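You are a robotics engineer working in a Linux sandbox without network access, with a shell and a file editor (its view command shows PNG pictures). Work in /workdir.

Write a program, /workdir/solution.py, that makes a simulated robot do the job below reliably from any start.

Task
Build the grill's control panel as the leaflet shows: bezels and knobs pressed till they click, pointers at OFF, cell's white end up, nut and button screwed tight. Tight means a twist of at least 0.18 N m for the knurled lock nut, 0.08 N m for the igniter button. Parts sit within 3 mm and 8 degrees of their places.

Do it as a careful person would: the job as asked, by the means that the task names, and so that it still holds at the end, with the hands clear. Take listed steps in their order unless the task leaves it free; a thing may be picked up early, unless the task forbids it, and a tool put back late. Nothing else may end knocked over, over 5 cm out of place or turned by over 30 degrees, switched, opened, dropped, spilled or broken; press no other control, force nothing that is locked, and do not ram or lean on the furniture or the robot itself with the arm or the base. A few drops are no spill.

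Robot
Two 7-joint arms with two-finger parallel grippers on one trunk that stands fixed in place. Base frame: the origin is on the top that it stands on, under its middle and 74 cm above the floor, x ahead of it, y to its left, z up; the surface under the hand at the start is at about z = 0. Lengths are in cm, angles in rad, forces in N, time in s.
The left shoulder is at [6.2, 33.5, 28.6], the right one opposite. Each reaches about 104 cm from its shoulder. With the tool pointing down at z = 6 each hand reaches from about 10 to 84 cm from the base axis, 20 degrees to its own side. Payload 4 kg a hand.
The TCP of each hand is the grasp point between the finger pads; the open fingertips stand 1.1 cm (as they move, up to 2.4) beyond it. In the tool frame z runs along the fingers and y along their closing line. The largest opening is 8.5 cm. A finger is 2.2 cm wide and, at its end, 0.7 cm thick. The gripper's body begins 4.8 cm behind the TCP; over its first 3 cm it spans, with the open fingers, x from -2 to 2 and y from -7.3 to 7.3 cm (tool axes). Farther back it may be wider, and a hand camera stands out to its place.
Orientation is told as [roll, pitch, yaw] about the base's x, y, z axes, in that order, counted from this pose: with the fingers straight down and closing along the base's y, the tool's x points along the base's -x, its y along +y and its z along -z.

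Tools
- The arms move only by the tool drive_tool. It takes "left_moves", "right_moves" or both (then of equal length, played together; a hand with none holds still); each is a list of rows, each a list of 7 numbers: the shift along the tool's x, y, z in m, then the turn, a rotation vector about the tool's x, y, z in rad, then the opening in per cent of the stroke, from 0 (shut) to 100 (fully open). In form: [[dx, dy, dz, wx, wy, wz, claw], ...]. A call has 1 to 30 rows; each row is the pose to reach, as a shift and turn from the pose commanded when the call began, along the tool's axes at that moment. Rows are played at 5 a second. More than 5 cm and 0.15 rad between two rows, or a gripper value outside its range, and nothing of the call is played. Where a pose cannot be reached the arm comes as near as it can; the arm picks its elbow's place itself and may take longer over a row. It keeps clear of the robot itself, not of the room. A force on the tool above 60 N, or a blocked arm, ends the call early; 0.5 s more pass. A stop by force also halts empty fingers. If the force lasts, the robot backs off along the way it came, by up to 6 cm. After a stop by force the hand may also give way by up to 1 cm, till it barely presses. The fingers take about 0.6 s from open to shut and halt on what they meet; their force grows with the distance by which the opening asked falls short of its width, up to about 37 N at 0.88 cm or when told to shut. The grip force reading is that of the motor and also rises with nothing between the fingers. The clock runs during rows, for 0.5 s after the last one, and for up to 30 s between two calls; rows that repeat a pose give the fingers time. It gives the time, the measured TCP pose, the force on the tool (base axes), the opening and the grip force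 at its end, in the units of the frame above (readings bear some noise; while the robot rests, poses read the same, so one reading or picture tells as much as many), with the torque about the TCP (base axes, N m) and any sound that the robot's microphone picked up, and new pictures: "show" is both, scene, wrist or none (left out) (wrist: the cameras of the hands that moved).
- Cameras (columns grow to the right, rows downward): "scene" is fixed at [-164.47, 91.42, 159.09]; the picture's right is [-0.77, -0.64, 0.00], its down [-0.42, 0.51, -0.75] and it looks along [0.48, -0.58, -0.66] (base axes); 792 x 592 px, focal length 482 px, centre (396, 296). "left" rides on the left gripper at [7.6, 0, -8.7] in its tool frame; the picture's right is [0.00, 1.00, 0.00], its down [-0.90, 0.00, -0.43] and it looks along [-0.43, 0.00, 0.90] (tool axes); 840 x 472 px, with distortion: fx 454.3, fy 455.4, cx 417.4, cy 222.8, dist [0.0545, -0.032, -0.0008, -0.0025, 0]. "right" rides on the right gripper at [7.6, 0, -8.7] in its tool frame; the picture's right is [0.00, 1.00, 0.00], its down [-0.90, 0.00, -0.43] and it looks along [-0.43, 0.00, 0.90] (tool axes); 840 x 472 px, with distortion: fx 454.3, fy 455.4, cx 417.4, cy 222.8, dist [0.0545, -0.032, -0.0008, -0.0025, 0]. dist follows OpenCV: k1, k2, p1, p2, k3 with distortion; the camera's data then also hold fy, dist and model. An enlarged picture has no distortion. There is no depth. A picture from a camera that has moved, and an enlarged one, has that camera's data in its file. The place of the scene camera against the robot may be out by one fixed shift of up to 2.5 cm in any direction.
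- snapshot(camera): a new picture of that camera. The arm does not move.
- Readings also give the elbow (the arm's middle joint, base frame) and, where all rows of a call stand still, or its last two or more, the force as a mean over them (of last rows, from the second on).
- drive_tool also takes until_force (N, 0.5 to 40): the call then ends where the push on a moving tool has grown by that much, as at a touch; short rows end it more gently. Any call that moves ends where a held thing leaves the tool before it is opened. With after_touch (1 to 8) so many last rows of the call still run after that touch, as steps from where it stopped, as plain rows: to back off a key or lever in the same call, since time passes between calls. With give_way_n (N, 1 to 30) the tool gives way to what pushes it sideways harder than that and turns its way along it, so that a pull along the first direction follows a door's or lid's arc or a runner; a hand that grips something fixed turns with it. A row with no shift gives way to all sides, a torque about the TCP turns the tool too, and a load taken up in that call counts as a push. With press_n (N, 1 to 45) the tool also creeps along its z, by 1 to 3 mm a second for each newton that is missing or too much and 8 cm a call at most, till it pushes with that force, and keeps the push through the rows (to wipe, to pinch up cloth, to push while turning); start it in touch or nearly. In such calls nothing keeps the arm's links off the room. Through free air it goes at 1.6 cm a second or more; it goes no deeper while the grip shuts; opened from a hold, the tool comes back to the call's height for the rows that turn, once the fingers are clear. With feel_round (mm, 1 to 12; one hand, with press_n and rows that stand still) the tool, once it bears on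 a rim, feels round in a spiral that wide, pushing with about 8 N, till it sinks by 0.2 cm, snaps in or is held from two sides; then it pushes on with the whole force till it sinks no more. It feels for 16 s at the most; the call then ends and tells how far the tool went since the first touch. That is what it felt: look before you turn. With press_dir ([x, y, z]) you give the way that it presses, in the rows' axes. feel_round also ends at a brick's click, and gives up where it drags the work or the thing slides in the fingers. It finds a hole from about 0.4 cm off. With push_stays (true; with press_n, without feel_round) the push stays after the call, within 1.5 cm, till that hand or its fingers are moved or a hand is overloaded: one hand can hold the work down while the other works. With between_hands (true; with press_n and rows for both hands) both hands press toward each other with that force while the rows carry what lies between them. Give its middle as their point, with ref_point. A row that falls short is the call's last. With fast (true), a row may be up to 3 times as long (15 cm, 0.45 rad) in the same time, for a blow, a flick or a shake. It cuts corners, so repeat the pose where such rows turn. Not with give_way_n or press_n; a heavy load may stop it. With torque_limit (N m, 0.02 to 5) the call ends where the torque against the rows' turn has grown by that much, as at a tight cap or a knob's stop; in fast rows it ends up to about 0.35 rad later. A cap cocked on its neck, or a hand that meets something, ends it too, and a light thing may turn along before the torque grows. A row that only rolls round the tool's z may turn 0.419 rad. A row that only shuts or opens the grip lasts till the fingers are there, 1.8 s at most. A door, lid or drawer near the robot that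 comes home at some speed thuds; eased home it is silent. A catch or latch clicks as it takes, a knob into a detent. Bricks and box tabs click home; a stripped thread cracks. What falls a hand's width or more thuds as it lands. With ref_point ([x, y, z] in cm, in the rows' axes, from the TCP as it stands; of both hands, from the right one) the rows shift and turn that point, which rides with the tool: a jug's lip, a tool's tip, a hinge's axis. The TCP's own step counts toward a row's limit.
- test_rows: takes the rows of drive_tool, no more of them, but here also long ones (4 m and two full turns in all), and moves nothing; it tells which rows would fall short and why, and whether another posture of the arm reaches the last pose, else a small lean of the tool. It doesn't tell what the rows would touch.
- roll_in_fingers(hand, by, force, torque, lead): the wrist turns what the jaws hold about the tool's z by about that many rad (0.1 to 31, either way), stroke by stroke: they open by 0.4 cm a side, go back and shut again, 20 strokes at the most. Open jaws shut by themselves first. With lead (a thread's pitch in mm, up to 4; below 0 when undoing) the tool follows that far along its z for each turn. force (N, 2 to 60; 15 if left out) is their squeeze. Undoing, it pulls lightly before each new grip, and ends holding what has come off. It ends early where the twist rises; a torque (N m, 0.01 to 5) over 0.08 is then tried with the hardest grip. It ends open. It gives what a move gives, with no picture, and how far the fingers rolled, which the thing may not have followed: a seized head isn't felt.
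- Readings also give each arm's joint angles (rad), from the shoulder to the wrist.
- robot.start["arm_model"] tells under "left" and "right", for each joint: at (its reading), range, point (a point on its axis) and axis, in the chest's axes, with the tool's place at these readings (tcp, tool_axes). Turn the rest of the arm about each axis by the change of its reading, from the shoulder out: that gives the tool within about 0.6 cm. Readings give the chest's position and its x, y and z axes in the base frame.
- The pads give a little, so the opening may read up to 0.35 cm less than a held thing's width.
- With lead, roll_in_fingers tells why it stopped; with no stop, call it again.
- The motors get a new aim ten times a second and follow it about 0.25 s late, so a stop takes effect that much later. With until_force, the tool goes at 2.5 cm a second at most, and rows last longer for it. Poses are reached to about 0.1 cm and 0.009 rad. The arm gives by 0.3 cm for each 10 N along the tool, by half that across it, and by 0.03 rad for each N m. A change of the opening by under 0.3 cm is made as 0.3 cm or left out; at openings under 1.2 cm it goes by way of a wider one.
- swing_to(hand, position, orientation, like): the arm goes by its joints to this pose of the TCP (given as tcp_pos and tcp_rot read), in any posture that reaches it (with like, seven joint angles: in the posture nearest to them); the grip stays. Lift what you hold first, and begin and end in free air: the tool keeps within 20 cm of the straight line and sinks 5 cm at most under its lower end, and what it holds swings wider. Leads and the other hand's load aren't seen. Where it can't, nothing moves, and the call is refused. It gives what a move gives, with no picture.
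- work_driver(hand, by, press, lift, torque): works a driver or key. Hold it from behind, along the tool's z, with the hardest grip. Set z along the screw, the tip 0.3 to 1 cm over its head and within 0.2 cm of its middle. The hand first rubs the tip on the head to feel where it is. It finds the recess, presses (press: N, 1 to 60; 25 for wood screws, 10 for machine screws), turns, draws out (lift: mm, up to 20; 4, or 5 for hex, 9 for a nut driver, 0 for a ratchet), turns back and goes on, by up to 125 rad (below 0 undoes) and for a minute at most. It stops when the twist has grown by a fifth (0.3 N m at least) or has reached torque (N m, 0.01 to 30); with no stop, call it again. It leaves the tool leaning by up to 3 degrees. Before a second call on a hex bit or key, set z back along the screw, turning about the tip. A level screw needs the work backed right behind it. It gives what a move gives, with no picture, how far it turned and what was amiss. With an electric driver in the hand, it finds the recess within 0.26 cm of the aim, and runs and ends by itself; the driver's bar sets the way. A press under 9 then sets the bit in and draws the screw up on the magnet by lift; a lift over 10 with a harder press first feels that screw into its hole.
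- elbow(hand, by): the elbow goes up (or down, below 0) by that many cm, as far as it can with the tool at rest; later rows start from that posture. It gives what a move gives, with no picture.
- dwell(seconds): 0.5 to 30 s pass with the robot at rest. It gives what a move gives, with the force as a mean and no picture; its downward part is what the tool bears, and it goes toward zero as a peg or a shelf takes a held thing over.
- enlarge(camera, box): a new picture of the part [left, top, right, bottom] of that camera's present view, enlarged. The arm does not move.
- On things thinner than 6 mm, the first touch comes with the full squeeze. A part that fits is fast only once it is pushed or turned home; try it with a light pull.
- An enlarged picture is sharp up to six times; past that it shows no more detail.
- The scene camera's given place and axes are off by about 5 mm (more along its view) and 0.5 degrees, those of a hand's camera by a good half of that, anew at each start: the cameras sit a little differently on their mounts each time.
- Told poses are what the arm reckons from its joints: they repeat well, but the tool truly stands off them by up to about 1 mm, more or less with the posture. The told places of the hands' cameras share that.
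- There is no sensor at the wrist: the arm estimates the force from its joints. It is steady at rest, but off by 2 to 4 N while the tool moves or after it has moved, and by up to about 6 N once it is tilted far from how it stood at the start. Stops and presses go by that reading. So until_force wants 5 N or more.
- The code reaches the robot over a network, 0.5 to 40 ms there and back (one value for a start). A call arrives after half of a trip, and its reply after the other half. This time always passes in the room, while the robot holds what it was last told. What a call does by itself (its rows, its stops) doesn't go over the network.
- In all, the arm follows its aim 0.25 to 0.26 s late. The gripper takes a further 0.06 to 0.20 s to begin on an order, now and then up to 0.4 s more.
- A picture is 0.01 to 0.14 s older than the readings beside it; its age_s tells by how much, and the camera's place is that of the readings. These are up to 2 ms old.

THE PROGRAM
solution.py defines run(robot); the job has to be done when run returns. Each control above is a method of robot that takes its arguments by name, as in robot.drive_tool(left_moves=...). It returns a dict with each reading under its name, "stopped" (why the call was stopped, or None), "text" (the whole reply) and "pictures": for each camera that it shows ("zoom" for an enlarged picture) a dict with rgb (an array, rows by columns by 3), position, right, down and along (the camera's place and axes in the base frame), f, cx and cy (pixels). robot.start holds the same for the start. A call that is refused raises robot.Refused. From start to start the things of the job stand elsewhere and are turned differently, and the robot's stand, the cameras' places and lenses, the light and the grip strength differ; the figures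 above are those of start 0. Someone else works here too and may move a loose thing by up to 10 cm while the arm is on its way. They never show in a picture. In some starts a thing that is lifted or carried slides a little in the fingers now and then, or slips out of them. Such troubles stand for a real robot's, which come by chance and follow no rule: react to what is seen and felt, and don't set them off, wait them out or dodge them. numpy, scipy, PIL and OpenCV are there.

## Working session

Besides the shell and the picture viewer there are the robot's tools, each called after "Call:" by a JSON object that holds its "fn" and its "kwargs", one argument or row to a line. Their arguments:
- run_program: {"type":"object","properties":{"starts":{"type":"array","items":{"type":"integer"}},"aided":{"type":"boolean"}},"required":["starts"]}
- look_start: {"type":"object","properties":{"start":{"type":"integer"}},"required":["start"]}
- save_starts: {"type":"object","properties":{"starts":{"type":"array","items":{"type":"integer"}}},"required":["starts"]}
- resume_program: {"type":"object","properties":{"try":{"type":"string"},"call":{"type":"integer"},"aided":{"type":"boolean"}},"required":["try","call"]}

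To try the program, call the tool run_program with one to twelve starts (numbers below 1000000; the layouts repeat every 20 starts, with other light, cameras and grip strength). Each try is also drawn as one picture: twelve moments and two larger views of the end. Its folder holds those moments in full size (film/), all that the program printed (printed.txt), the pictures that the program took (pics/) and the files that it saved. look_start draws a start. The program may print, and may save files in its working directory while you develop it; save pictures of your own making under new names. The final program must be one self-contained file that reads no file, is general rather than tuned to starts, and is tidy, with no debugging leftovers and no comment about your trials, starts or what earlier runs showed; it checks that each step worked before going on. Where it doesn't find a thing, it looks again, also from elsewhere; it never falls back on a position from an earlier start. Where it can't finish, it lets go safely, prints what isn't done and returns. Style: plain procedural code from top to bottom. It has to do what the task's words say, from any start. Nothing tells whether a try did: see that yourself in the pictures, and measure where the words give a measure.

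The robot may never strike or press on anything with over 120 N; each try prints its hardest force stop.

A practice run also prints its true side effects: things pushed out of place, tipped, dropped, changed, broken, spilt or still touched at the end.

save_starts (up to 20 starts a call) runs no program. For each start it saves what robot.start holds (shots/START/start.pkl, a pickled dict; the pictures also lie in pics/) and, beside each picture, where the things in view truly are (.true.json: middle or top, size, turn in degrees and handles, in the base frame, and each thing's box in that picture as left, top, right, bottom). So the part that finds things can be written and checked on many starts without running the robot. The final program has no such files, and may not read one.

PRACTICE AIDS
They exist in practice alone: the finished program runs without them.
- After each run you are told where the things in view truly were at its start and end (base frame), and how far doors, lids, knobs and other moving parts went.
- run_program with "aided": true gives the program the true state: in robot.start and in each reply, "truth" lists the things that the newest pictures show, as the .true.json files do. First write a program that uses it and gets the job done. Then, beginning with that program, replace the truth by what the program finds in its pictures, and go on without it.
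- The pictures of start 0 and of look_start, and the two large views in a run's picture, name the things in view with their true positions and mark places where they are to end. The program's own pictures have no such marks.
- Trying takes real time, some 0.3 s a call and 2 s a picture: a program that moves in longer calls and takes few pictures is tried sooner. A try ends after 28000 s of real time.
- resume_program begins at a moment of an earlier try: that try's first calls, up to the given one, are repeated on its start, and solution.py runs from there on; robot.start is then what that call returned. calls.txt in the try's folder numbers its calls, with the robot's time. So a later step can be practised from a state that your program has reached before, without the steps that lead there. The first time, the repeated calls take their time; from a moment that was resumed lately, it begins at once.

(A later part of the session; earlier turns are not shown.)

```bash
cd /workdir && cat src/c_parts.py src/d_vision.py
```

```text
# ---------------------------------------------------------------- the things
# Each thing is described in its own frame: z up from its foot, x toward the far side once it is built in.
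# The jig and the panel have their origin on the igniter's axis.
# A point of an outline is (x, y, z) and the edge's direction there.

def ring(radius, z, count=12, x=0.0, y=0.0):
    a = np.arange(count) * TAU / count
    return np.column_stack([x + radius * np.cos(a), y + radius * np.sin(a), z + 0 * a, -np.sin(a), np.cos(a), 0 * a])


def stroke(start, end, count=8):
    start, along = np.array(start, float), np.subtract(end, start)
    return np.hstack([start + np.linspace(0, 1, count)[:, None] * along, np.tile(along / np.linalg.norm(along), (count, 1))])


def oblong(half_x, half_y, z, count=8):
    a, b = 0.8 * half_x, 0.8 * half_y
    return np.vstack([stroke((s * half_x, -b, z), (s * half_x, b, z), count) for s in (-1, 1)]
                     + [stroke((-a, s * half_y, z), (a, s * half_y, z), count) for s in (-1, 1)])


def joined(*outlines):
    return np.vstack(outlines)


def solid(colour, bottom, top, size, top_size=None, at=(0, 0, 0), axes=np.eye(3)):
    """A round piece where the size is a radius, a block where it is two half widths; without a colour, a hollow."""
    return colour, bottom, top, np.atleast_1d(size), np.atleast_1d(top_size or size), np.array(at), axes


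def material(shape, points):
    """For each point the number of the piece that it lies in, or 0."""
    found = np.zeros(points.shape[:-1], int)
    for number, (colour, bottom, top, size, top_size, at, axes) in enumerate(shape, 1):
        local = (points - at) @ axes
        up = (local[..., 2:] - bottom) / (top - bottom)
        across = np.abs(local[..., :2]) if len(size) == 2 else np.linalg.norm(local[..., :2], axis=-1, keepdims=True)
        found[((up > 0) & (up < 1) & (across < size + up * (top_size - size))).all(-1)] = number if colour else 0
    return found


def edges_of(shape, eye):
    """The edges of a shape, hidden ones included, with the sides of its round pieces as they show from the eye."""
    edges = []
    for _, bottom, top, size, top_size, at, axes in shape:
        if len(size) == 2:
            corners = np.array([(-1, -1), (-1, 1), (1, 1), (1, -1)])
            lines = [((*size * a, z), (*size * b, z)) for a, b in zip(corners, np.roll(corners, 1, 0)) for z in (bottom, top)]
            rings = []
        else:
            x, y, z = (eye - at) @ axes
            graze = math.acos(np.clip((size + (top_size - size) * (z - bottom) / (top - bottom))[0] / math.hypot(x, y), -1, 1))
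            corners, lines = [heading(math.atan2(y, x) + side * graze) for side in (-1, 1)], []
            rings = [ring(radius, z, int(8 + 16 * radius)) for radius, z in ((size[0], bottom), (top_size[0], top))]
        lines += [((*size * corner, bottom), (*top_size * corner, top)) for corner in corners]
        piece = joined(*rings, *[stroke(a, b, int(2 + min(math.dist(a, b) / 0.3, 70)))[1:-1] for a, b in lines])
        edges.append(np.hstack([piece[:, :3] @ axes.T + at, piece[:, 3:] @ axes.T]))
    return np.vstack(edges)


ROW_X = 2.9
ROW_Y = (18.5, 8.5, -8.5, -18.5)
ROW = [(ROW_X, y) for y in ROW_Y]

# A thing is known by its marks: a colour, where it shows, and the share of those points that is enough.
# The first list does not depend on how the thing is turned, the second does.
MARKS = {
    'hole': ([('dark', ring(0.2, 3.2, 6), 1), ('undark', ring(0.75, 3.2), 1), ('grey', ring(0.75, 3.2), 0.8)], []),
    'jig': ([('orange', joined(ring(1.7, 2.6), ring(2.3, 2.6)), 0.5), ('plain', ring(0.6, 1.8), 0.6),
             ('grey', ring(3.0, 3.2, 24), 0.2)],
            [('orange', oblong(1.65, 2.27, 2.6, 4), 0.9), ('grey', stroke((ROW_X, -7, 3.2), (ROW_X, 7, 3.2)), 1),
             ('plain', stroke((ROW_X + 2, -7, 2), (ROW_X + 2, 7, 2)), 0.7),
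             ('dark', joined(*[ring(0.15, 3.2, 4, ROW_X, y) for y in ROW_Y[1:3]]), 1)]),
    'panel': ([('grey', ring(1.6, 1.5), 1), ('plain', ring(0.5, 1.4), 1), ('grey', ring(2.3, 1.5), 1)],
              [('plain', joined(*[ring(1.1, 1.4, 8, ROW_X, y) for y in ROW_Y[1:3]]), 1),
               ('grey', joined(*[ring(2.1, 1.5, 8, ROW_X, y) for y in ROW_Y[1:3]]), 1),
               ('grey', stroke((ROW_X, -5, 1.5), (ROW_X, 5, 1.5)), 1)]),
    'valve': ([('brass', ring(1.05, 3.2), 0.7), ('pale', ring(0.6, 4.0), 0.7),
               ('brass', stroke((0, 0, 5.2), (0, 0, 6.3), 3), 0.9)],
              [('brass', stroke((1.7, 0, 2.4), (3.3, 0, 2.4), 5), 1),
               ('wood', joined(*[stroke((2.2, y, 2.4), (3.4, y, 2.4), 3) for y in (-1.1, 1.1)]), 0.8)]),
    'module': ([('black', ring(0.4, 7.4, 6), 1), ('grey', ring(1.25, 4.8), 1), ('plain', ring(3.6, 2.4), 0.6)],
               [('grey', oblong(1.15, 1.75, 4.8, 4), 1), ('plain', oblong(1.8, 2.4, 4.8, 4), 0.9)]),
    'nut': ([('grey', ring(1.38, 0.9), 1), ('plain', ring(0.45, 0.5, 6), 1), ('plain', ring(2.2, 0.5), 1)], []),
    'cell': ([('white', ring(0.4, 5.0, 6), 1), ('green', stroke((0, 0, 0.3), (0, 0, 2), 4), 0.6),
              ('plain', ring(1.3, 5.0), 0.7)], []),
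    'button': ([('red', ring(0.6, 2.5, 6), 1), ('dark', ring(1.3, 1.7), 0.8), ('plain', ring(2.2, 1.0), 0.8)], []),
    'bezel': ([('grey', ring(1.5, 0.6), 1), ('plain', ring(0.5, 0.3, 6), 1), ('plain', ring(3.4, 0.6), 1),
               ('grey', ring(2.15, 0.7), 1)], []),
    'knob': ([('pale', joined(ring(0.3, 3.2, 6), ring(1.5, 3.2)), 0.65), ('orange', ring(1.3, 3.2, 32), 0.035),
              ('plain', ring(3.0, 2.0), 0.8)],
             [('orange', stroke((0.8, 0, 3.2), (1.6, 0, 3.2), 4), 0.9)]),
}

# The shapes by whose edges things are measured.
SHAPES = {
    'jig': [solid('grey', 1.2, 3.2, (1.0, 20.6), at=(ROW_X, 0, 0)), solid('orange', 1.2, 2.6, (1.85, 2.5)),
            solid(None, 1.2, 2.6, (1.45, 2.05))] + [solid(None, 1.9, 3.2, 0.45, at=(x, y, 0)) for x, y in ROW],
    'panel': [solid('grey', 1.2, 1.5, (5.5, 24.4), at=(ROW_X, 0, 0)), solid('grey', 1.2, 3.3, (0.15, 24.4), at=(8.25, 0, 0)),
              solid(None, 1.2, 1.5, 1.17)] + [solid(None, 1.2, 1.5, 1.65, at=(x, y, 0)) for x, y in ROW],
    'valve': [solid('brass', 0, 1.2, (0.15, 1.08), at=(x, 0, 0)) for x in (-1.17, 1.17)]
             + [solid('brass', 1.2, 3.36, (1.32, 1.08)), solid('pale', 3.36, 4.11, 0.76), solid('brass', 4.11, 6.4, 0.39)]
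             + [solid('brass', *piece, at=(0, 0, 2.27), axes=turned(0, TAU / 4))
                for piece in ((1.32, 2.65, 0.44), (2.65, 3.25, 0.49), (3.25, 3.75, 0.49, 0.19))],
    'module': [solid('grey', 0, 4.73, (1.39, 2.0)), solid('grey', 4.73, 7.36, 1.05), solid(None, 2.8, 7.36, 0.81)],
    'nut': [solid('grey', 0, 0.97, 1.67), solid(None, 0, 0.97, 1.11)],
    'cell': [solid('green', 0, 3.64, 0.69), solid('white', 3.64, 4.83, 0.69), solid('white', 4.83, 5.0, 0.23)],
    'button': [solid('dark', 0, 1.7, 1.4), solid('dark', 1.7, 1.95, 1.4, 1.23), solid('red', 1.95, 2.33, 0.93)],
    'bezel': [solid('grey', 0, 0.33, 1.6), solid('grey', 0.33, 1.28, 2.86, 2.57), solid(None, 0.7, 1.28, 2.15, 2.5),
              solid(None, 0, 0.7, 1.09)],
    'knob': [solid('grey', 0, 0.87, 2.24, 2.2), solid('dark', 0.87, 2.41, 2.2), solid('grey', 2.41, 3.14, 2.08, 1.84)],
}

# The room that a thing takes, as upright posts (x, y, top, radius).
BULK = {
    'jig': [(ROW_X, y, top, radius) for top, radius in ((1.2, 5.3), (3.2, 1.0)) for y in np.arange(-20.0, 20.1)]
           + [(x, y, 6.0, 1.25) for x in np.arange(-0.4, 6.3, 1.1) for y in (-22.9, 22.9)]
           + [(ROW_X, y, 7.3, 0.3) for y in (-22.9, 22.9)] + [(0, y, 2.6, 2.0) for y in (-0.7, 0.7)],
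    'panel': [(ROW_X, y, 1.5, 5.5) for y in np.arange(-20.0, 20.1, 2)] + [(8.25, y, 3.3, 0.2) for y in np.arange(-24.0, 24.1)],
    'valve': [(0, 0, 3.4, 1.6), (0, 0, 6.4, 0.5), (2.8, 0, 2.9, 1.0)],
    'module': [(0, -0.7, 4.8, 1.7), (0, 0.7, 4.8, 1.7), (0, 0, 7.4, 1.05)],
    'nut': [(0, 0, 1.0, 1.7)],
    'cell': [(0, 0, 5.0, 0.7)],
    'button': [(0, 0, 2.5, 1.45)],
    'bezel': [(0, 0, 1.3, 2.9)],
    'knob': [(0, 0, 3.2, 2.25)],
}

# The parts in the leaflet's order.
#   seats: where they go, in the jig's frame
#   entry: the height over the seat at which it can first touch      rest: how high it may stay after a light push
#   grip: width, height of the fingertips, x       faces: the tool's yaws against the part, if it has flat faces
#   handle: a round place to take it by when it is only moved aside
#   keyed: the turns at which it fits, if it is not the same all round
QUARTERS = (TAU / 4, 3 * TAU / 4)
PARTS = {
    'valve': dict(seats=ROW, z=2.0, entry=1.4, rest=0.25, grip=(2.2, 1.55, 0), faces=(0, math.pi),
                  handle=(0.75, 4.6, 0), keyed=(0,)),
    'module': dict(seats=[(0, 0)], z=1.2, entry=2.1, rest=0.3, grip=(2.8, 2.6, 0), faces=QUARTERS,
                   handle=(2.05, 5.4, 0), keyed=(0, math.pi)),
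    'panel': dict(seats=[(0, 0)], z=4.8, entry=3.9, rest=0.3, grip=(0.3, 1.75, 8.25), faces=QUARTERS, keyed=(0,)),
    'nut': dict(seats=[(0, 0)], z=6.3, entry=2.3, rest=1.1, grip=(3.35, 0.22, 0)),
    'cell': dict(seats=[(0, 0)], z=4.0, entry=4.6, rest=1.4, grip=(1.4, 3.8, 0)),
    'button': dict(seats=[(0, 0)], z=7.65, entry=1.4, rest=0.85, grip=(2.85, 0.4, 0)),
    'bezel': dict(seats=ROW, z=5.92, entry=2.5, rest=0.3, grip=(5.7, 0.5, 0)),
    'knob': dict(seats=ROW, z=6.8, entry=1.6, rest=0.45, grip=(4.5, 1.2, 0), keyed=(0,)),
}


# ---------------------------------------------------------------- the pictures

def ramp(value, zero, one):
    return np.clip((value - zero) / (one - zero), 0, 1)


def hues(rgb):
    """Red over green, green over blue, and brightness, all as logarithms."""
    logs = np.log(cv2.GaussianBlur(rgb.astype(np.float32), (0, 0), 0.7) + 4)
    return np.dstack([logs[..., 0] - logs[..., 1], logs[..., 1] - logs[..., 2], logs.mean(2)])


def wood_hue(views):
    """The bench's colour as this camera shows it: the commonest brown in its pictures."""
    seen = np.concatenate([hues(view['rgb'])[:280:4, ::4].reshape(-1, 3) for view in views])
    brown = seen[(seen[:, 0] > 0.12) & (seen[:, 1] > 0.22) & (seen[:, 2] > 3.4)]
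    hue = np.median(brown, 0)
    for _ in range(3):
        hue = np.median(brown[np.abs(brown - hue)[:, :2].max(1) < 0.08], 0)
    return hue


def colours(view):
    """How much each pixel looks like each material, judged against the bench's wood."""
    if 'colours' not in view:
        a, b, light = np.moveaxis(hues(view['rgb']) - world['wood'][view['hand']], 2, 0)
        bleached, reddish = -1.35 * a - 1.89 * b, 0.81 * a - 0.58 * b
        grey = ramp(bleached, 0.3, 0.6) * ramp(np.abs(reddish), 0.18, 0.09)
        green = ramp(reddish, -0.12, -0.22) * ramp(a, -0.18, -0.3)
        maps = {'grey': grey, 'white': grey * ramp(light, -0.3, 0.1), 'green': green,
                'plain': ramp(bleached, 0.6, 0.3) * ramp(np.abs(reddish), 0.25, 0.12),
                'wood': ramp(np.abs(bleached), 0.6, 0.3) * ramp(np.abs(reddish), 0.11, 0.06),
                'brass': ramp(reddish, -0.04, -0.1) * ramp(bleached, 0.75, 0.4) * (1 - green),
                'pale': ramp(bleached, 0.0, 0.5), 'orange': ramp(reddish, 0.04, 0.13), 'red': ramp(reddish, 0.3, 0.5),
                'dark': ramp(light, -0.1, -0.5), 'undark': ramp(light, -1.2, -0.6),
                'black': ramp(light, -0.8, -1.4)}
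        view['colours'] = {name: (255 * image).astype(np.uint8) for name, image in maps.items()}
    return view['colours']


def as_view(picture, hand, tool, opening):
    view = {name: picture[name] for name in ('rgb', 'f', 'fy', 'cx', 'cy', 'dist')}
    return dict(view, hand=hand, tool=tool, opening=opening, position=np.array(picture['position'], float),
                axes=np.column_stack([picture['right'], picture['down'], picture['along']]).astype(float))


def look(robot, hand):
    picture = note(robot.snapshot(camera=hand))['pictures'][hand]
    TRUTH.update({(t['name'], tuple(t['centre'])): t for t in world['now'].get('truth', [])})  # dev
    return as_view(picture, hand, measured(hand), reading(hand, 'opening'))


def camera(view, mount=None):
    """The camera's place and axes, corrected by how it was found to sit on its mount."""
    mount = world['mount'][view['hand']] if mount is None else mount
    return view['position'] + view['axes'] @ mount[:3], view['axes'] @ Rotation.from_rotvec(mount[3:6]).as_matrix()


def project(view, points, mount=None):
    position, axes = camera(view, mount)
    seen = (points - position) @ axes
    depth = np.maximum(seen[..., 2], 1e-3)
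    x, y = seen[..., 0] / depth, seen[..., 1] / depth
    k1, k2, p1, p2 = view['dist'][:4]
    r2 = np.minimum(x * x + y * y, 2.0)
    gain = 1 + k1 * r2 + k2 * r2 * r2
    x, y = x * gain + 2 * p1 * x * y + p2 * (r2 + 2 * x * x), y * gain + p1 * (r2 + 2 * y * y) + 2 * p2 * x * y
    return np.stack([view['cx'] + view['f'] * x, view['cy'] + view['fy'] * y], -1)


def shown(view, pixels):
    """Whether these pixels lie in the picture and clear of the fingers."""
    u, v = pixels[..., 0], pixels[..., 1]
    height, width = view['rgb'].shape[:2]
    free = (v < view['cy'] + 34 + 3 * view['opening']) | (np.abs(u - view['cx']) < 16 * view['opening'])
    return free & (u > 2) & (u < width - 3) & (v > 2) & (v < height - 3)


def sample(image, pixels):
    flat = pixels.reshape(-1, 2).astype(np.float32)
    grid = np.resize(flat, (len(flat) // 1024 + 1, 1024, 2))
    values = cv2.remap(image, grid, None, cv2.INTER_LINEAR, borderMode=cv2.BORDER_REPLICATE)
    return values.reshape(-1, *image.shape[2:])[:len(flat)].reshape(pixels.shape[:-1] + image.shape[2:])


def spread(points, places):
    """The points of a thing for each of its places (x, y, z, yaw)."""
    x, y, z, yaw = np.moveaxis(np.asarray(places, float), -1, 0)[..., None]
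    c, s = np.cos(yaw), np.sin(yaw)
    return np.stack([x + c * points[:, 0] - s * points[:, 1], y + s * points[:, 0] + c * points[:, 1], z + points[:, 2]], -1)


def likeness(views, marks, places):
    """From 0 to 1, how well each place shows the marks, in the two views that show them best."""
    scores, whole = np.zeros((len(views), len(places)), np.float32), np.zeros(len(places))
    for view, score in zip(views, scores):
        alive = np.flatnonzero(shown(view, project(view, places[:, :3] + [0, 0, marks[0][1][0, 2]])))
        whole[alive] += shown(view, project(view, spread(ring(2, 2, 4), places[alive]))).all(1)
        product = np.ones(len(alive))
        for colour, points, enough in marks:
            pixels = project(view, spread(points, places[alive]))
            visible = shown(view, pixels)
            share = (sample(colours(view)[colour], pixels) * visible).sum(1) / np.maximum(visible.sum(1), 0.5 * len(points))
            product = product * np.minimum(share / 255 / enough, 1) * (0.9 + 0.1 * share / 255)
            alive, product = alive[product > 0.02], product[product > 0.02]
        score[alive] = product ** (2 / len(marks))
    return np.maximum(np.sort(scores, 0)[-2:].mean(0), 0.8 * scores.max(0) * (whole == 1))


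def lattice(half, step, turns=(0.0,)):
    axis = np.arange(-half, half + step / 2, step)
    return np.stack(np.meshgrid(axis, axis, 0.0, turns, indexing='ij'), -1).reshape(-1, 4)


def search(views, kind, middle, half, count, allowed=lambda place: True):
    """The likeliest places of a kind of thing in a square round middle, best first, each with its likeness."""
    round_marks, turned_marks = MARKS[kind]
    places = lattice(half, 0.3) + [*middle[:3], 0.0]
    scores = np.concatenate([likeness(views, round_marks, some) for some in np.array_split(places, len(places) // 20000 + 1)])
    places, scores = places[scores > 0.25], scores[scores > 0.25]
    steps = [(lattice(0.9, 0.3, np.arange(0, TAU, 0.07)), 1.0), (lattice(0.3, 0.1, np.arange(-4, 5) * 0.03), 0.98)]
    found = []
    while len(found) < count and scores.any():
        place = places[scores.argmax()]
        scores[np.linalg.norm(places[:, :2] - place[:2], axis=1) < 2.5] = 0
        if allowed(place):
            for shifts, share in steps if turned_marks else [(lattice(0.6, 0.1), 0.98)]:
                near = likeness(views, round_marks + turned_marks, place + shifts)
                place = place + (shifts[near.argmax()] if share == 1 else shifts[near >= share * near.max()].mean(0))
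            found.append((float(near.max()), place))
    return sorted(found, key=lambda item: -item[0])


def softened(view):
    if 'soft' not in view:
        view['soft'] = cv2.GaussianBlur(np.sqrt(view['rgb'].astype(np.float32) / 255 + 0.01), (0, 0), 0.7)
    return view['soft']


def edge_hits(view, pixels, across, span):
    """For each pixel the nearest strong edge within span pixels across its outline, and how clear an edge that is."""
    offsets, along = np.arange(-math.ceil(span) - 2, math.ceil(span) + 2.1, 0.5), across[:, None, ::-1] * [-1, 1]
    lines = [sample(softened(view), pixels[:, None] + offsets[:, None] * across[:, None] + k * along) for k in (-1.5, 0, 1.5)]
    profile = sum(lines) / 3
    slope = np.linalg.norm(profile[:, 4:] - profile[:, :-4], axis=2)
    before, at, after, offsets = slope[:, :-2], slope[:, 1:-1], slope[:, 2:], offsets[3:-3]
    peaks = at * (at >= before) * (at >= after)
    best = np.arange(len(pixels)), np.argmax(peaks * np.exp(-(offsets / span) ** 2), 1)
    bend = np.minimum(before - 2 * at + after, -1e-9)
    offset = offsets[best[1]] + 0.25 * np.clip((before - after)[best] / bend[best], -1, 1)
    askew = np.linalg.norm(lines[2] - lines[0], axis=2)[:, 3:-3][best]
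    return pixels + offset[:, None] * across, peaks[best] ** 2 / (peaks[best] ** 2 + askew ** 2 + 0.02 ** 2)


def visible_edges(view, kind, where, without=None):
    """The edges of a thing in the frame `where` that neither it, the fingers nor the built things hide."""
    eye, tip = camera(view)[0], fingertip(view['opening'])
    edges = edges_of(SHAPES[kind], into(where, eye))
    points = out_of(where, edges[:, :3])
    rays = (eye - points) / np.linalg.norm(eye - points, axis=1, keepdims=True)
    way = points[:, None] + (0.06 + 0.03 * np.arange(50) ** 1.45)[:, None] * rays[:, None]
    fingers = [solid('dark', tip - 9, tip, (1.15, 2.0), at=(0, side * (view['opening'] / 2 + 1.97), 0)) for side in (-1, 1)]
    hiders = [(SHAPES[kind], where), (fingers, tool_frame(view['tool']))]
    hiders += [(SHAPES[thing['kind']], place_frame(thing['place'])) for thing in world['things']
               if thing['built'] and thing is not without and thing['kind'] != kind]
    clear = shown(view, project(view, points)) | (np.abs(into(hiders[1][1], points)[:, 1]) < view['opening'] / 2 + 0.1)
    clear &= (np.abs(project(view, points) - [420, 236]) < [415, 231]).all(1)
    for shape, at in hiders:
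        clear[clear] = ~material(shape, into(at, way[clear])).any(1)
    return edges[clear]


def trials(*halves):
    """A lattice of changes (shift, turn) with these half widths."""
    steps = (0.1, 0.1, 0.1, 0.05, 0.05, 0.05)
    axes = [np.arange(-round(half / step), round(half / step) + 1) * step for half, step in zip(halves, steps)]
    return np.stack(np.meshgrid(*axes, indexing='ij'), -1).reshape(-1, 6)


def fit_edges(view, edges, where, pivot, changes, doubt):
    """Lays the edges on the picture, starting with the best of these changes about the pivot.

    Gives the share of the edges that the picture then bears out, and the thing's frame."""
    def changed(changes):
        return pivot @ frame(changes[..., :3], Rotation.from_rotvec(changes[..., 3:]).as_matrix()) @ np.linalg.inv(pivot) @ where

    def pixels(changes, along=0.0):
        return project(view, out_of(changed(changes), edges[:, :3] + along * edges[:, 3:]))

    def normals(change):
        along = pixels(change, 0.01) - pixels(change)
        return along[:, ::-1] * [-1, 1] / (np.linalg.norm(along, axis=1, keepdims=True) + 1e-9)

    if len(edges) < 12:
        return 0.0, where
    scale = view['f'] / np.linalg.norm(out_of(where, edges[:, :3]).mean(0) - view['position'])
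    aside, scores = max(1.2, 0.05 * scale) * normals(np.zeros(6)), []
    for some in np.array_split(changes, len(changes) // 400 + 1):
        at = pixels(some)
        slope = np.linalg.norm(sample(softened(view), at + aside) - sample(softened(view), at - aside), axis=-1)
        scores += list((slope / (slope + 0.08)).mean(1))
    change, stiffness = changes[np.argmax(scores)].copy(), np.diag((0.15 / (np.array(doubt) + 1e-4)) ** 2)
    for reach in (0.13, 0.1, 0.07):
        across = normals(change)
        hits, sharp = edge_hits(view, pixels(change), across, max(1.5, reach * scale))
        for _ in range(3):
            miss, *nudged = ((pixels(change + 1e-4 * np.eye(7, 6, -1)) - hits) * across).sum(-1) / scale
            slopes = (np.array(nudged) - miss) / 1e-4
            weight = sharp / (1 + (miss / (0.5 * reach)) ** 2) ** 2
            change -= np.linalg.solve(slopes * weight @ slopes.T + stiffness, slopes @ (weight * miss) + stiffness @ change)
    return float((sharp * (np.abs(miss) < max(0.05, 1 / scale))).mean()), changed(change)


def pointer_turn(view, where):
    """How far a knob's pointer stands from the x axis of this frame, or None if it does not show."""
    def along(image, turns, sides):
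        strips = joined(*[stroke((0.55, y, 3.2), (1.7, y, 3.2), 12) for y in sides])
        values = sample(image, project(view, out_of(where, spread(strips, np.outer(turns, [0, 0, 0, 1])))))
        return values.reshape(len(turns), len(sides), 12, -1)

    turns, sides, redness = np.arange(-180, 180) * TAU / 360, np.linspace(-0.4, 0.4, 41), hues(view['rgb']) @ np.float32([1.3, 0.3, 0])
    contrast = along(redness, turns, (-0.1, 0, 0.1)).mean((1, 2, 3)) - along(redness, turns, (-0.27, 0.27)).mean((1, 2, 3))
    view['pointer'] = contrast.max()  # dev
    if contrast.max() < 0.08:
        return None
    # The pointer's own line is surer than its bearing from the knob's middle.
    turn = turns[contrast.argmax()]
    rgb = along(cv2.GaussianBlur(view['rgb'].astype(np.float32), (0, 0), 0.7), [turn], sides)[0]
    profile = rgb / rgb[np.abs(sides) > 0.3].mean((0, 1)) @ [1, -0.6, -0.4]
    weights = ramp(profile / np.maximum(profile.max(0), 0.02), 0.35, 0.65) + 1e-6
    slope = np.polyfit([0, *np.linspace(0.55, 1.7, 12)], [0, *sides @ weights / weights.sum(0)], 1, w=[0.8] + [1] * 12)[0]
    return wrap(turn + slope)


def place_of(where):
    return np.array([*where[:3, 3], math.atan2(where[1, 0], where[0, 0])])


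def fit_place(view, kind, place, half, without=None):
    """The place within half of this one at which a thing's edges fit the picture best, and their share that does."""
    where, turn = place_frame(place), 0.25 * ('faces' in PARTS[kind])
    share, where = fit_edges(view, visible_edges(view, kind, where, without), where, where,
                             trials(half, half, 0, 0, 0, turn), (2, 2, 0, 0, 0, turn))
    share, where = fit_edges(view, visible_edges(view, kind, where, without), where, where,
                             np.zeros((1, 6)), (2, 2, 0, 0, 0, turn))
    turn = pointer_turn(view, where) if kind == 'knob' else 0.0
    return (0.0, place) if turn is None else (share, place_of(where) + [0, 0, 0, turn])


def measure(view, kind, guess, half):
    """The exact place of the thing that one close view shows near guess, or None."""
    likeness, place = (search([view], kind, guess, half, 1) + [(0.0, guess)])[0]
    starts = [guess] + [place + [0, 0, 0, turn] for turn in (np.arange(0, TAU, 0.5) if kind == 'valve' else [0])]
    fits = [fit_place(view, kind, start, 0.5 if 'faces' in PARTS[kind] else 1.2) for start in starts]
    share, place = max(fits, key=lambda fit: fit[0] + 0.07 * (fit is fits[0]))
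    view['last'] = (likeness, share)  # dev
    return place if share > (0.24 if likeness > 0.5 else 0.36) else None


def stereo_points(view, others):
    """Points that stand clear of the bench, found by matching one view against its neighbours height by height."""
    def flat(view):
        lens = np.array([[view['f'], 0, view['cx']], [0, view['fy'], view['cy']], [0, 0, 1]])
        small = lens / [[3], [3], [1]]
        size = (view['rgb'].shape[1] // 3, view['rgb'].shape[0] // 3)
        pixels = np.dstack(cv2.initUndistortRectifyMap(lens, np.array(view['dist']), None, small, size, cv2.CV_32FC1))
        image = sample(np.log(cv2.GaussianBlur(view['rgb'].astype(np.float32), (0, 0), 1.6) + 10), pixels)
        position, axes = camera(view)
        return image - cv2.blur(image, (9, 9)), shown(view, pixels).astype(np.float32), position, axes @ np.linalg.inv(small)

    def local(image):
        return cv2.blur(cv2.transform(image, np.ones((1, 3))), (7, 7))

    image, valid, position, rays = flat(view)
    others = [flat(other) for other in others]
    size, energy = valid.shape[::-1], local(image * image)
    heights = np.arange(0, 29, 0.4)
    match = np.zeros((len(heights), *valid.shape), np.float32)
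    for k, z in enumerate(heights):
        alike = []
        for image2, valid2, position2, rays2 in others:
            warp = np.linalg.inv(rays2) @ (rays + np.outer(position - position2, rays[2]) / (z - position[2]))
            moved, seen = (cv2.warpPerspective(a, warp, size, flags=cv2.INTER_LINEAR | cv2.WARP_INVERSE_MAP) for a in (image2, valid2))
            alike.append(2 * local(image * moved) / (energy + local(moved * moved) + 0.002) * (cv2.blur(seen, (7, 7)) > 0.99))
        match[k] = np.sort(alike, 0)[-2:].mean(0)
    best = match.argmax(0)
    rival = np.where(np.abs(np.arange(len(heights))[:, None, None] - best) > 4, match, 0).max(0)
    v, u = np.nonzero((match.max(0) > np.maximum(0.6, rival + 0.15)) & (heights[best] > 1.5) & (cv2.blur(valid, (7, 7)) > 0.99))
    directions = np.column_stack([u, v, np.ones(len(u))]) @ rays.T
    return position + directions * ((heights[best[v, u]] - position[2]) / directions[:, 2])[:, None]
```

```bash
cd /workdir && cat src/e_room.py src/f_survey.py
```

```text
# ---------------------------------------------------------------- room for the hands

def posts_of(thing):
    bulk = np.array(BULK[thing['kind']], float)
    return np.column_stack([spread(bulk, thing['place']), bulk[:, 3]])


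def obstacles(without=None):
    return np.vstack([world['posts']] + [posts_of(thing) for thing in world['things'] if thing is not without])


def hand_balls(opening):
    """The hand, its camera and the wrist as balls (x, y, z, radius) in the tool's frame."""
    y, tip = opening / 2, fingertip(opening)
    half = [(x, y + 0.35, tip - back, 0.5) for x in (-0.7, 0.7) for back in (0.5, 1.7, 2.9)]
    half += [(0, y + 1.0, tip - 4.6, 1.4), (0, y + 1.9, tip - 5.4, 1.5), (0, 5.0, -8.0, 1.9)]
    half += [(x, y, -9.8, 1.6) for x, y in ((-3.2, 1.3), (-1.5, 3.2), (1.5, 3.2), (3.2, 1.3))]
    body = [(0, 0, -7, 2.2), (4.5, 0, -12, 3.0), (8.2, 0, -10, 3.2)] + [(0, 0, z, 5.0) for z in (-13, -18, -24, -WRIST)]
    return np.array(half + [(x, -y, z, radius) for x, y, z, radius in half] + body)


def gaps(balls, pose, posts):
    """How far each ball of a hand at this pose is from the nearest post that reaches up to it."""
    centres = balls[:, :3] @ tool_axes(pose).T + pose[:3]
    posts = posts[(np.abs(posts[:, :2] - centres[-1, :2] / 2 - pose[:2] / 2).max(1) < 27)
                  & (posts[:, 2] > (centres[:, 2] - balls[:, 3]).min() - 0.05)]
    if not len(posts):
        return np.full(len(balls), 20.0)
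    aside = cdist(centres[:, :2], posts[:, :2]) - posts[:, 3]
    above = np.maximum(centres[:, 2:] - posts[:, 2], 0)
    return np.where(above > 0, np.hypot(np.maximum(aside, 0), above), aside).min(1) - balls[:, 3]


def awkwardness(hand, poses, opening, posts):
    """A cost for working at these poses: for nearness to things and to the ends of the arm's reach."""
    balls, cost = hand_balls(opening), 0.0
    large = balls[:, 3] > 1
    for pose in poses:
        length = np.linalg.norm(wrist(hand, pose))
        to_stop = abs(wrap(twist(hand, pose)))
        heights = balls[large, :3] @ tool_axes(pose)[2] + pose[2] - balls[large, 3]
        if not 24.6 < length < 72.6 or to_stop < 0.25 or heights.min() < 0.7:
            return math.inf
        room = gaps(balls, pose, posts)
        if room.min() < -0.4:
            return math.inf
        cost += 3 * (ramp(room[~large], 1.5, -0.4) ** 2).sum() + 20 * ramp(room[large].min(), 3.5, -0.4) ** 3
        cost += 2.5 * ramp(to_stop, 1.1, 0.25) + ramp(length, 27, 24.6) + 4 * ramp(length, 57, 72)
        cost += 3 * ramp(-SIDE[hand] * azimuth(hand, pose), 1.1, 1.7)
    return cost / len(poses)


def route(hand, start, goal, opening, load=None):
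    """Poses from start to goal, crossing as low as the hand and its load pass clear of everything."""
    start, goal = np.array(start), wound(hand, goal)
    balls, posts = hand_balls(opening), obstacles(load and load['thing'])
    if load:
        radius = min(BULK[load['thing']['kind']][0][3], 3.0)
        balls = np.vstack([[*load['at'] - [0, 0, radius], radius], balls])
    balls[:, 2] += 1.5
    least = min(gaps(balls, start, posts).min(), gaps(balls, goal, posts).min(), 1.8) - 0.3
    for z in np.arange(max(start[2], goal[2]), 35, 2.0) if max(start[2], goal[2]) < 35 else [max(start[2], goal[2])]:
        poses = arc(hand, start, goal, z)
        if all(gaps(balls, pose, posts).min() > least for pose in in_steps(poses[0], poses[1:], 3.0)):
            break
    return poses + [goal]


def in_reach(robot, hand, poses, opening):
    try:
        text = robot.test_rows(**rows_to(hand, poses, opening))['text']
    except robot.Refused as why:
        log('test refused', why)  # dev
        return False
    if 'every row is in reach' not in text: log('   test', hand, np.array(poses[-1]), text.split('(', 1)[-1][:70])  # dev
    return 'every row is in reach' in text


def rise(robot, hand):
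    move(robot, hand, [raised(here(hand), max(0.0, 32 - here(hand)[2]))], world['opening'][hand])


def ready(robot, hand, goal=None):
    """Brings the hand high over the bench's middle, in the arm's plainest posture, twisted as the goal needs."""
    pose = np.array([43, 16 * SIDE[hand], 32, 0, 0], float)
    pose[3] = azimuth(hand, pose) + (math.pi if goal is None else np.clip(twist(hand, goal), 0.5, TAU - 0.5))
    rise(robot, hand)
    if not swing(robot, hand, pose):
        move(robot, hand, arc(hand, here(hand), pose, 32), world['opening'][hand])
        swing(robot, hand, pose)


def park(robot, hand):
    spot = wound(hand, [14, 62 * SIDE[hand], HIGH, -SIDE[hand] * TAU / 4, 0])
    rise(robot, hand)
    if here(hand)[0] > 48 or not swing(robot, hand, spot):
        ready(robot, hand)
        swing(robot, hand, spot)
    world['working'] = None


def use(robot, hand, goal=None):
    """Makes this empty hand the working one, with the other out of its way and its joints set for the goal."""
    if world['working'] == OTHER[hand]:
        park(robot, OTHER[hand])
    far_round = goal is not None and abs(twist(hand, goal) - twist(hand, here(hand))) > 1.3
    if world['working'] != hand or far_round or abs(reading(hand, 'joint angles')[2]) > 0.45:
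        ready(robot, hand, goal)
    world['working'] = hand


def straighten(robot, hand):
    """Lifts an elbow that has strayed to the side."""
    if abs(reading(hand, 'joint angles')[2]) > 0.45 and abs(here(hand)[4]) < 0.1:
        try:
            note(robot.elbow(hand=hand, by=12))
        except robot.Refused:
            pass


def travel(robot, hand, goal, opening, load=None):
    """Takes the hand over everything to the goal. False if it did not get there."""
    if not load:
        use(robot, hand, goal)
    way = route(hand, here(hand), goal, opening, load)
    if not (in_reach(robot, hand, way, opening) and move(robot, hand, way, opening)):
        return False
    straighten(robot, hand)
    if abs(reading(hand, 'joint angles')[2]) > 0.7: log('   posture', hand, here(hand), reading(hand, 'joint angles'))  # dev
    return np.linalg.norm(here(hand)[:3] - goal[:3]) < 1.0 and np.abs(wrap(here(hand)[3:] - goal[3:])).max() < 0.1


# ---------------------------------------------------------------- looking the bench over

NEAR_STATIONS = [(20, 62, 0.15), (20, 52, 0.3), (20, 40, 0.445), (22, 24, 0.445), (24, 8, 0.445)]
FAR_STATIONS = [(-5, 60, 0.15), (-1, 48, 0.3), (0, 36, 0.445), (0, 21, 0.445), (0, 6, 0.445)]


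def stations(hand, far=None):
    """Poses from which a hand's camera looks down on its half of the bench: the near row, or one at x = far."""
    row = NEAR_STATIONS if far is None else [(far + x, y, pitch) for x, y, pitch in FAR_STATIONS]
    return [np.array([x, y * SIDE[hand], HIGH - (0 if far is None else 3), SIDE[hand] * TAU / 4, pitch]) for x, y, pitch in row]


def look_from(robot, hand, poses):
    views = []
    for pose in poses:
        pose = wound(hand, pose)
        if views or not swing(robot, hand, pose):
            move(robot, hand, [raised(here(hand), max(0.0, pose[2] - here(hand)[2])), pose], FULL_OPENING)
        views.append(look(robot, hand))
    return views


def find_jig(views):
    found = search(views, 'jig', (44, 0, 0), 40, 40)
    log('jig', [(round(f[0], 2), np.round(f[1], 2).tolist()) for f in found[:2]])  # dev
    return found[0][1] if found and found[0][0] > 0.7 else None


def calibrate(robot, hand, jig, views):
    """Finds how the camera sits on its mount, and where the jig is for this arm, from the manifold's holes."""
    holes = np.array([(x, y, 3.2) for x, y in ROW])
    spots = spread(np.array([(ROW_X, y, 0) for y in (-12, -8.5, 0, 8.5, 12)]), jig)
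    x, y, _ = min(spots, key=lambda spot: abs(np.linalg.norm(spot[:2] - shoulder(hand)[:2]) - 44))
    views = list(views)
    for k, twist in enumerate(np.linspace(0.8, TAU - 0.8, 6)):
        pose = np.array([x, y, (19, 13)[k % 2], azimuth(hand, [x, y, 0, 0, 0]) + twist, 0])
        way = arc(hand, here(hand), pose, 32) + [pose] if k == 0 else [pose]
        if in_reach(robot, hand, way, FULL_OPENING) and move(robot, hand, way, FULL_OPENING):
            views.append(look(robot, hand))
            straighten(robot, hand)
    for half in (1.2, 0.3):
        sightings = []
        for view in views:
            for k, hole in enumerate(spread(holes, jig)):
                for likeness, place in search([view], 'hole', hole * [1, 1, 0], half, 1):
                    where = place_frame(place)
                    share, where = fit_edges(view, ring(0.45, 3.2, 24), where, where, trials(0.1, 0.1, 0, 0, 0, 0), (1, 1, 0, 0, 0, 0))
                    if likeness > 0.6 and share > 0.3:
                        sightings.append((view, k, project(view, where[:3, 3] + [0, 0, 3.2])))
        if len(sightings) < 8:
            raise Unfinished('the ' + hand + ' camera could not be checked against the jig')

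        def misses(guess):
            points = spread(holes, [*guess[6:8], 0, guess[8]])
            return np.concatenate([(project(view, points[k], guess[:6]) - pixel) / view['f']
                                   * min(25, np.linalg.norm(points[k] - view['position'])) for view, k, pixel in sightings]
                                  + [0.03 * guess[:3], 2 * guess[3:6]])

        guess = np.array([*world['mount'][hand], *jig[[0, 1, 3]]])
        for loss in ('soft_l1', 'cauchy'):
            guess = least_squares(misses, guess, loss=loss, f_scale=0.05).x
        world['mount'][hand], jig = guess[:6], np.array([*guess[6:8], 0, wrap(guess[8])])
    log('calibrated', hand, len(sightings), 'median miss', np.median(np.abs(misses(guess))), guess[:3], guess[3:6] * 1000, jig)  # dev
    return jig


def bare_bench(view):
    """The pixels that show plain bench."""
    light = cv2.morphologyEx(hues(view['rgb'])[..., 2], cv2.MORPH_CLOSE, np.ones((5, 5)))
    rough = cv2.morphologyEx(cv2.GaussianBlur(light, (0, 0), 1.0), cv2.MORPH_GRADIENT, np.ones((5, 5)))
    patches, _ = ndimage.label((cv2.medianBlur(colours(view)['wood'], 5) > 200) & (rough < 0.2))
    large = (np.bincount(patches.ravel())[patches] > 4000) & (patches > 0)
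    return cv2.erode(large.astype(np.uint8), np.ones((5, 5)))


def map_bench(views, jig):
    """Notes where the bench is bare, and whatever else stands on it or behind it, as posts."""
    corner = np.array([-20, -90, 0])
    cells = np.moveaxis(np.indices((110, 180, 29)), 0, -1) + corner
    clear, hit, votes = np.zeros(cells.shape[:3], bool), np.zeros(cells.shape[:3], bool), np.zeros(cells.shape[:3], int)
    for view in views:
        pixels = np.array([project(view, row) for row in cells], np.float32)
        clear |= (sample(bare_bench(view), pixels) > 0) & shown(view, pixels)
        others = sorted(views, key=lambda other: np.linalg.norm(other['position'] - view['position']))[1:7]
        index = np.round(stereo_points(view, others) - corner).astype(int)
        seen = np.zeros_like(hit)
        seen[tuple(index[((index >= 0) & (index < hit.shape)).all(1)].T)] = True
        hit |= seen
        votes += ndimage.binary_dilation(seen)
    low = cells[..., 2] < 7
    solid = hit & (votes >= 2) & (low | ~clear)
    solid &= ndimage.binary_dilation((solid & low).any(2))[..., None]
    tops, bare, xy = (solid * cells[..., 2]).max(2).astype(float), clear[..., 0], cells[:, :, 0, :2]
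    known = np.vstack([posts_of(thing) for thing in world['things']])
    apart = np.array([(cdist(row, known[:, :2]) - known[:, 3]).min(1) for row in xy])
    tops[(apart < 2.5) & (tops < 11) | (apart < 1.0)] = 0
    # Stereo finds only some of a group of thin uprights, so the whole group counts as high as the highest.
    groups, count = ndimage.label(ndimage.binary_fill_holes((tops > 2) & (xy[..., 0] < jig[0] + 22)))
    highest = np.r_[0, ndimage.maximum(tops, groups, range(1, count + 1))][groups]
    tops = np.where(ndimage.binary_erosion(highest > 11), highest + 0.5, tops)
    # It also misses the tops of the leaflets, which lean back from where they begin to hide the bench.
    hidden = ndimage.binary_opening(~bare & (apart > 1.0) & (xy[..., 0] > jig[0] + 22), np.ones((7, 9)))
    tops = np.maximum(tops, ndimage.grey_dilation(np.minimum(1.45 * np.cumsum(hidden, 0), 27) * hidden, (1, 3)))
    wall = xy[bare.sum(1) > 10][:, 0, 0].max() + 1
    tops[xy[..., 0] >= wall] = 0
    fixed = [(wall + 1, y, 200, 1.0) for y in range(-110, 110)] + [(0, 0, 70, 3.0), (0, 0, 8, 4.8)]
    fixed += [(*shoulder(hand)[:2], 36, 4.8) for hand in SIDE]
    world['posts'] = np.vstack([np.column_stack([xy[tops > 0], tops[tops > 0], np.zeros((tops > 0).sum())]), fixed])
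    free = ndimage.binary_closing(bare | (apart < 1.0), np.ones((8, 8)))
    world['bare'] = xy[ndimage.binary_erosion(free, np.ones((9, 9)))].astype(float)
    world['bench'] = xy[ndimage.binary_closing(np.pad(free, 9), np.ones((15, 15)))[9:-9, 9:-9]].astype(float)
    log('wall', wall, 'posts', len(world['posts']))  # dev
    pickle.dump((tops, bare), open('map.pkl', 'wb'))  # dev


def loose(kind):
    return [thing for thing in world['things'] if thing['kind'] == kind and not thing['built']]


def missing(kind):
    return len(PARTS[kind]['seats']) - sum(thing['kind'] == kind for thing in world['things'])


def enter(kind, place):
    """Lists a part; what the map held there was the part itself."""
    thing, posts = dict(kind=kind, place=place, built=False, failures=0, relays=0), world['posts']
    own = posts_of(thing)
    apart = (cdist(posts[:, :2], own[:, :2]) - own[:, 3]).min(1)
    world['posts'] = posts[(apart > 2.0) | (posts[:, 2] > own[:, 2].max() + 3) | (posts[:, 3] > 0)]
    world['things'].append(thing)


def is_free(kind, place):
    """Whether a part could stand there: on the bench, where nothing else is known and it was not sought in vain."""
    if sum(kind == other and np.linalg.norm(place[:2] - spot) < 2 for other, spot in world['false']) > 1:
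        return False
    if 'bench' in world and np.linalg.norm(world['bench'] - place[:2], axis=1).min() > 1.5:
        return False
    taken = np.vstack([posts_of(thing) for thing in world['things']] + [world['posts'][world['posts'][:, 2] > 9]])
    return kind == 'panel' or (np.linalg.norm(taken[:, :2] - place[:2], axis=1) > np.maximum(taken[:, 3] + 0.3, 0.8)).all()


def borne_out(views, kind, place):
    """The share of a thing's edges that the nearest views of this place show."""
    views = [view for view in views if shown(view, project(view, spread(ring(2, 2, 6), place))).all()]
    views = sorted(views, key=lambda view: np.linalg.norm(view['position'] - place[:3]))[:3]
    return np.mean(sorted(fit_place(view, kind, place, 0.5)[0] for view in views)[-2:] or [0.0])


def candidates(views, kinds, middle, half):
    """Where the views may show parts of these kinds that are not yet known, each with a score, the clearest first."""
    found = []
    for kind in filter(missing, kinds):
        for likeness, place in search(views, kind, middle, half, 45, lambda place: is_free(kind, place)):
            if likeness > 0.3:
                share = borne_out(views, kind, place)
                found.append((likeness + share + min(0, 3 * (share - 0.4)), kind, place))
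    return sorted(found, key=lambda item: -item[0])


def list_things(found, least=0.9):
    """Lists the candidates that score this much, as far as parts are missing."""
    for score, kind, place in found:
        if score > least and missing(kind) and is_free(kind, place):
            enter(kind, place)
            log('found', kind, score, place, versus_truth(kind, place))  # dev


def take_stock(views):
    """Lists the parts and maps the rest; a doubtful part counts only if the map leaves room for it."""
    jig = world['jig']['left']
    list_things(candidates(views, ['panel'], (32, jig[1], 0), 62))
    found = candidates(views, PARTS, (32, jig[1], 0), 62)
    world['dbg'] = found  # dev
    list_things(found, 1.35)
    map_bench(views, jig)
    list_things(found)


def survey(robot):
    """Finds the jig, the parts and all that is in the way, and calibrates both hand cameras."""
    views = {}
    for hand in SIDE:
        x, y, _, yaw, _ = here(hand)
        move(robot, hand, [[min(x, 40), y, 38, yaw, 0], [32, 0.4 * y + 24 * SIDE[hand], HIGH, yaw, 0]], FULL_OPENING)
        swing(robot, hand, wound(hand, [32, 45 * SIDE[hand], HIGH, SIDE[hand] * TAU / 4, 0]))
    for shift in (0, 9):
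        for hand in SIDE:
            views[hand] = views.get(hand, []) + look_from(robot, hand, [pose + [shift, 0, 0, 0, 0] for pose in stations(hand)])
            world['wood'][hand] = wood_hue(views[hand])
            park(robot, hand)
        jig = find_jig(views['left'] + views['right'])
        if jig is not None:
            break
    else:
        raise Unfinished('the jig was not found')
    world['far'] = min(jig[0] + 27, 54)
    for hand in SIDE:
        views[hand] += look_from(robot, hand, stations(hand, world['far']))
        ready(robot, hand)
        world['jig'][hand] = calibrate(robot, hand, jig, views[hand])
        park(robot, hand)
    world['things'].append(dict(kind='jig', place=world['jig']['left'], built=True))
    take_stock(views['left'] + views['right'])


def look_again(robot, kind, near=None):
    """Looks for a missing part: round where it was last known, or else over the whole bench from new places."""
    for shift in ((0, 0, 0, 0, 0), (5, 6, -3, 0, 0), (-5, -6, -3, 0, 0))[:3 if near is None else 1]:
        for hand in sorted(SIDE, key=lambda hand: -SIDE[hand] * (1 if near is None else near[1])):
            poses = [pose + shift for pose in stations(hand) + stations(hand, world['far'] - max(shift[0], 0))[::-1]]
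            poses = [pose for pose in poses if near is None or np.linalg.norm(pose[:2] - near[:2] - [0, 6 * SIDE[hand]]) < 32]
            if poses and missing(kind):
                use(robot, hand)
                rise(robot, hand)
                views = look_from(robot, hand, poses)
                for view in views: save('again_' + kind, view, kind=kind, things=[dict(t) for t in world['things']])  # dev
                list_things(candidates(views, [kind], (32, world['jig'][hand][1], 0), 62))
                ready(robot, hand)
```

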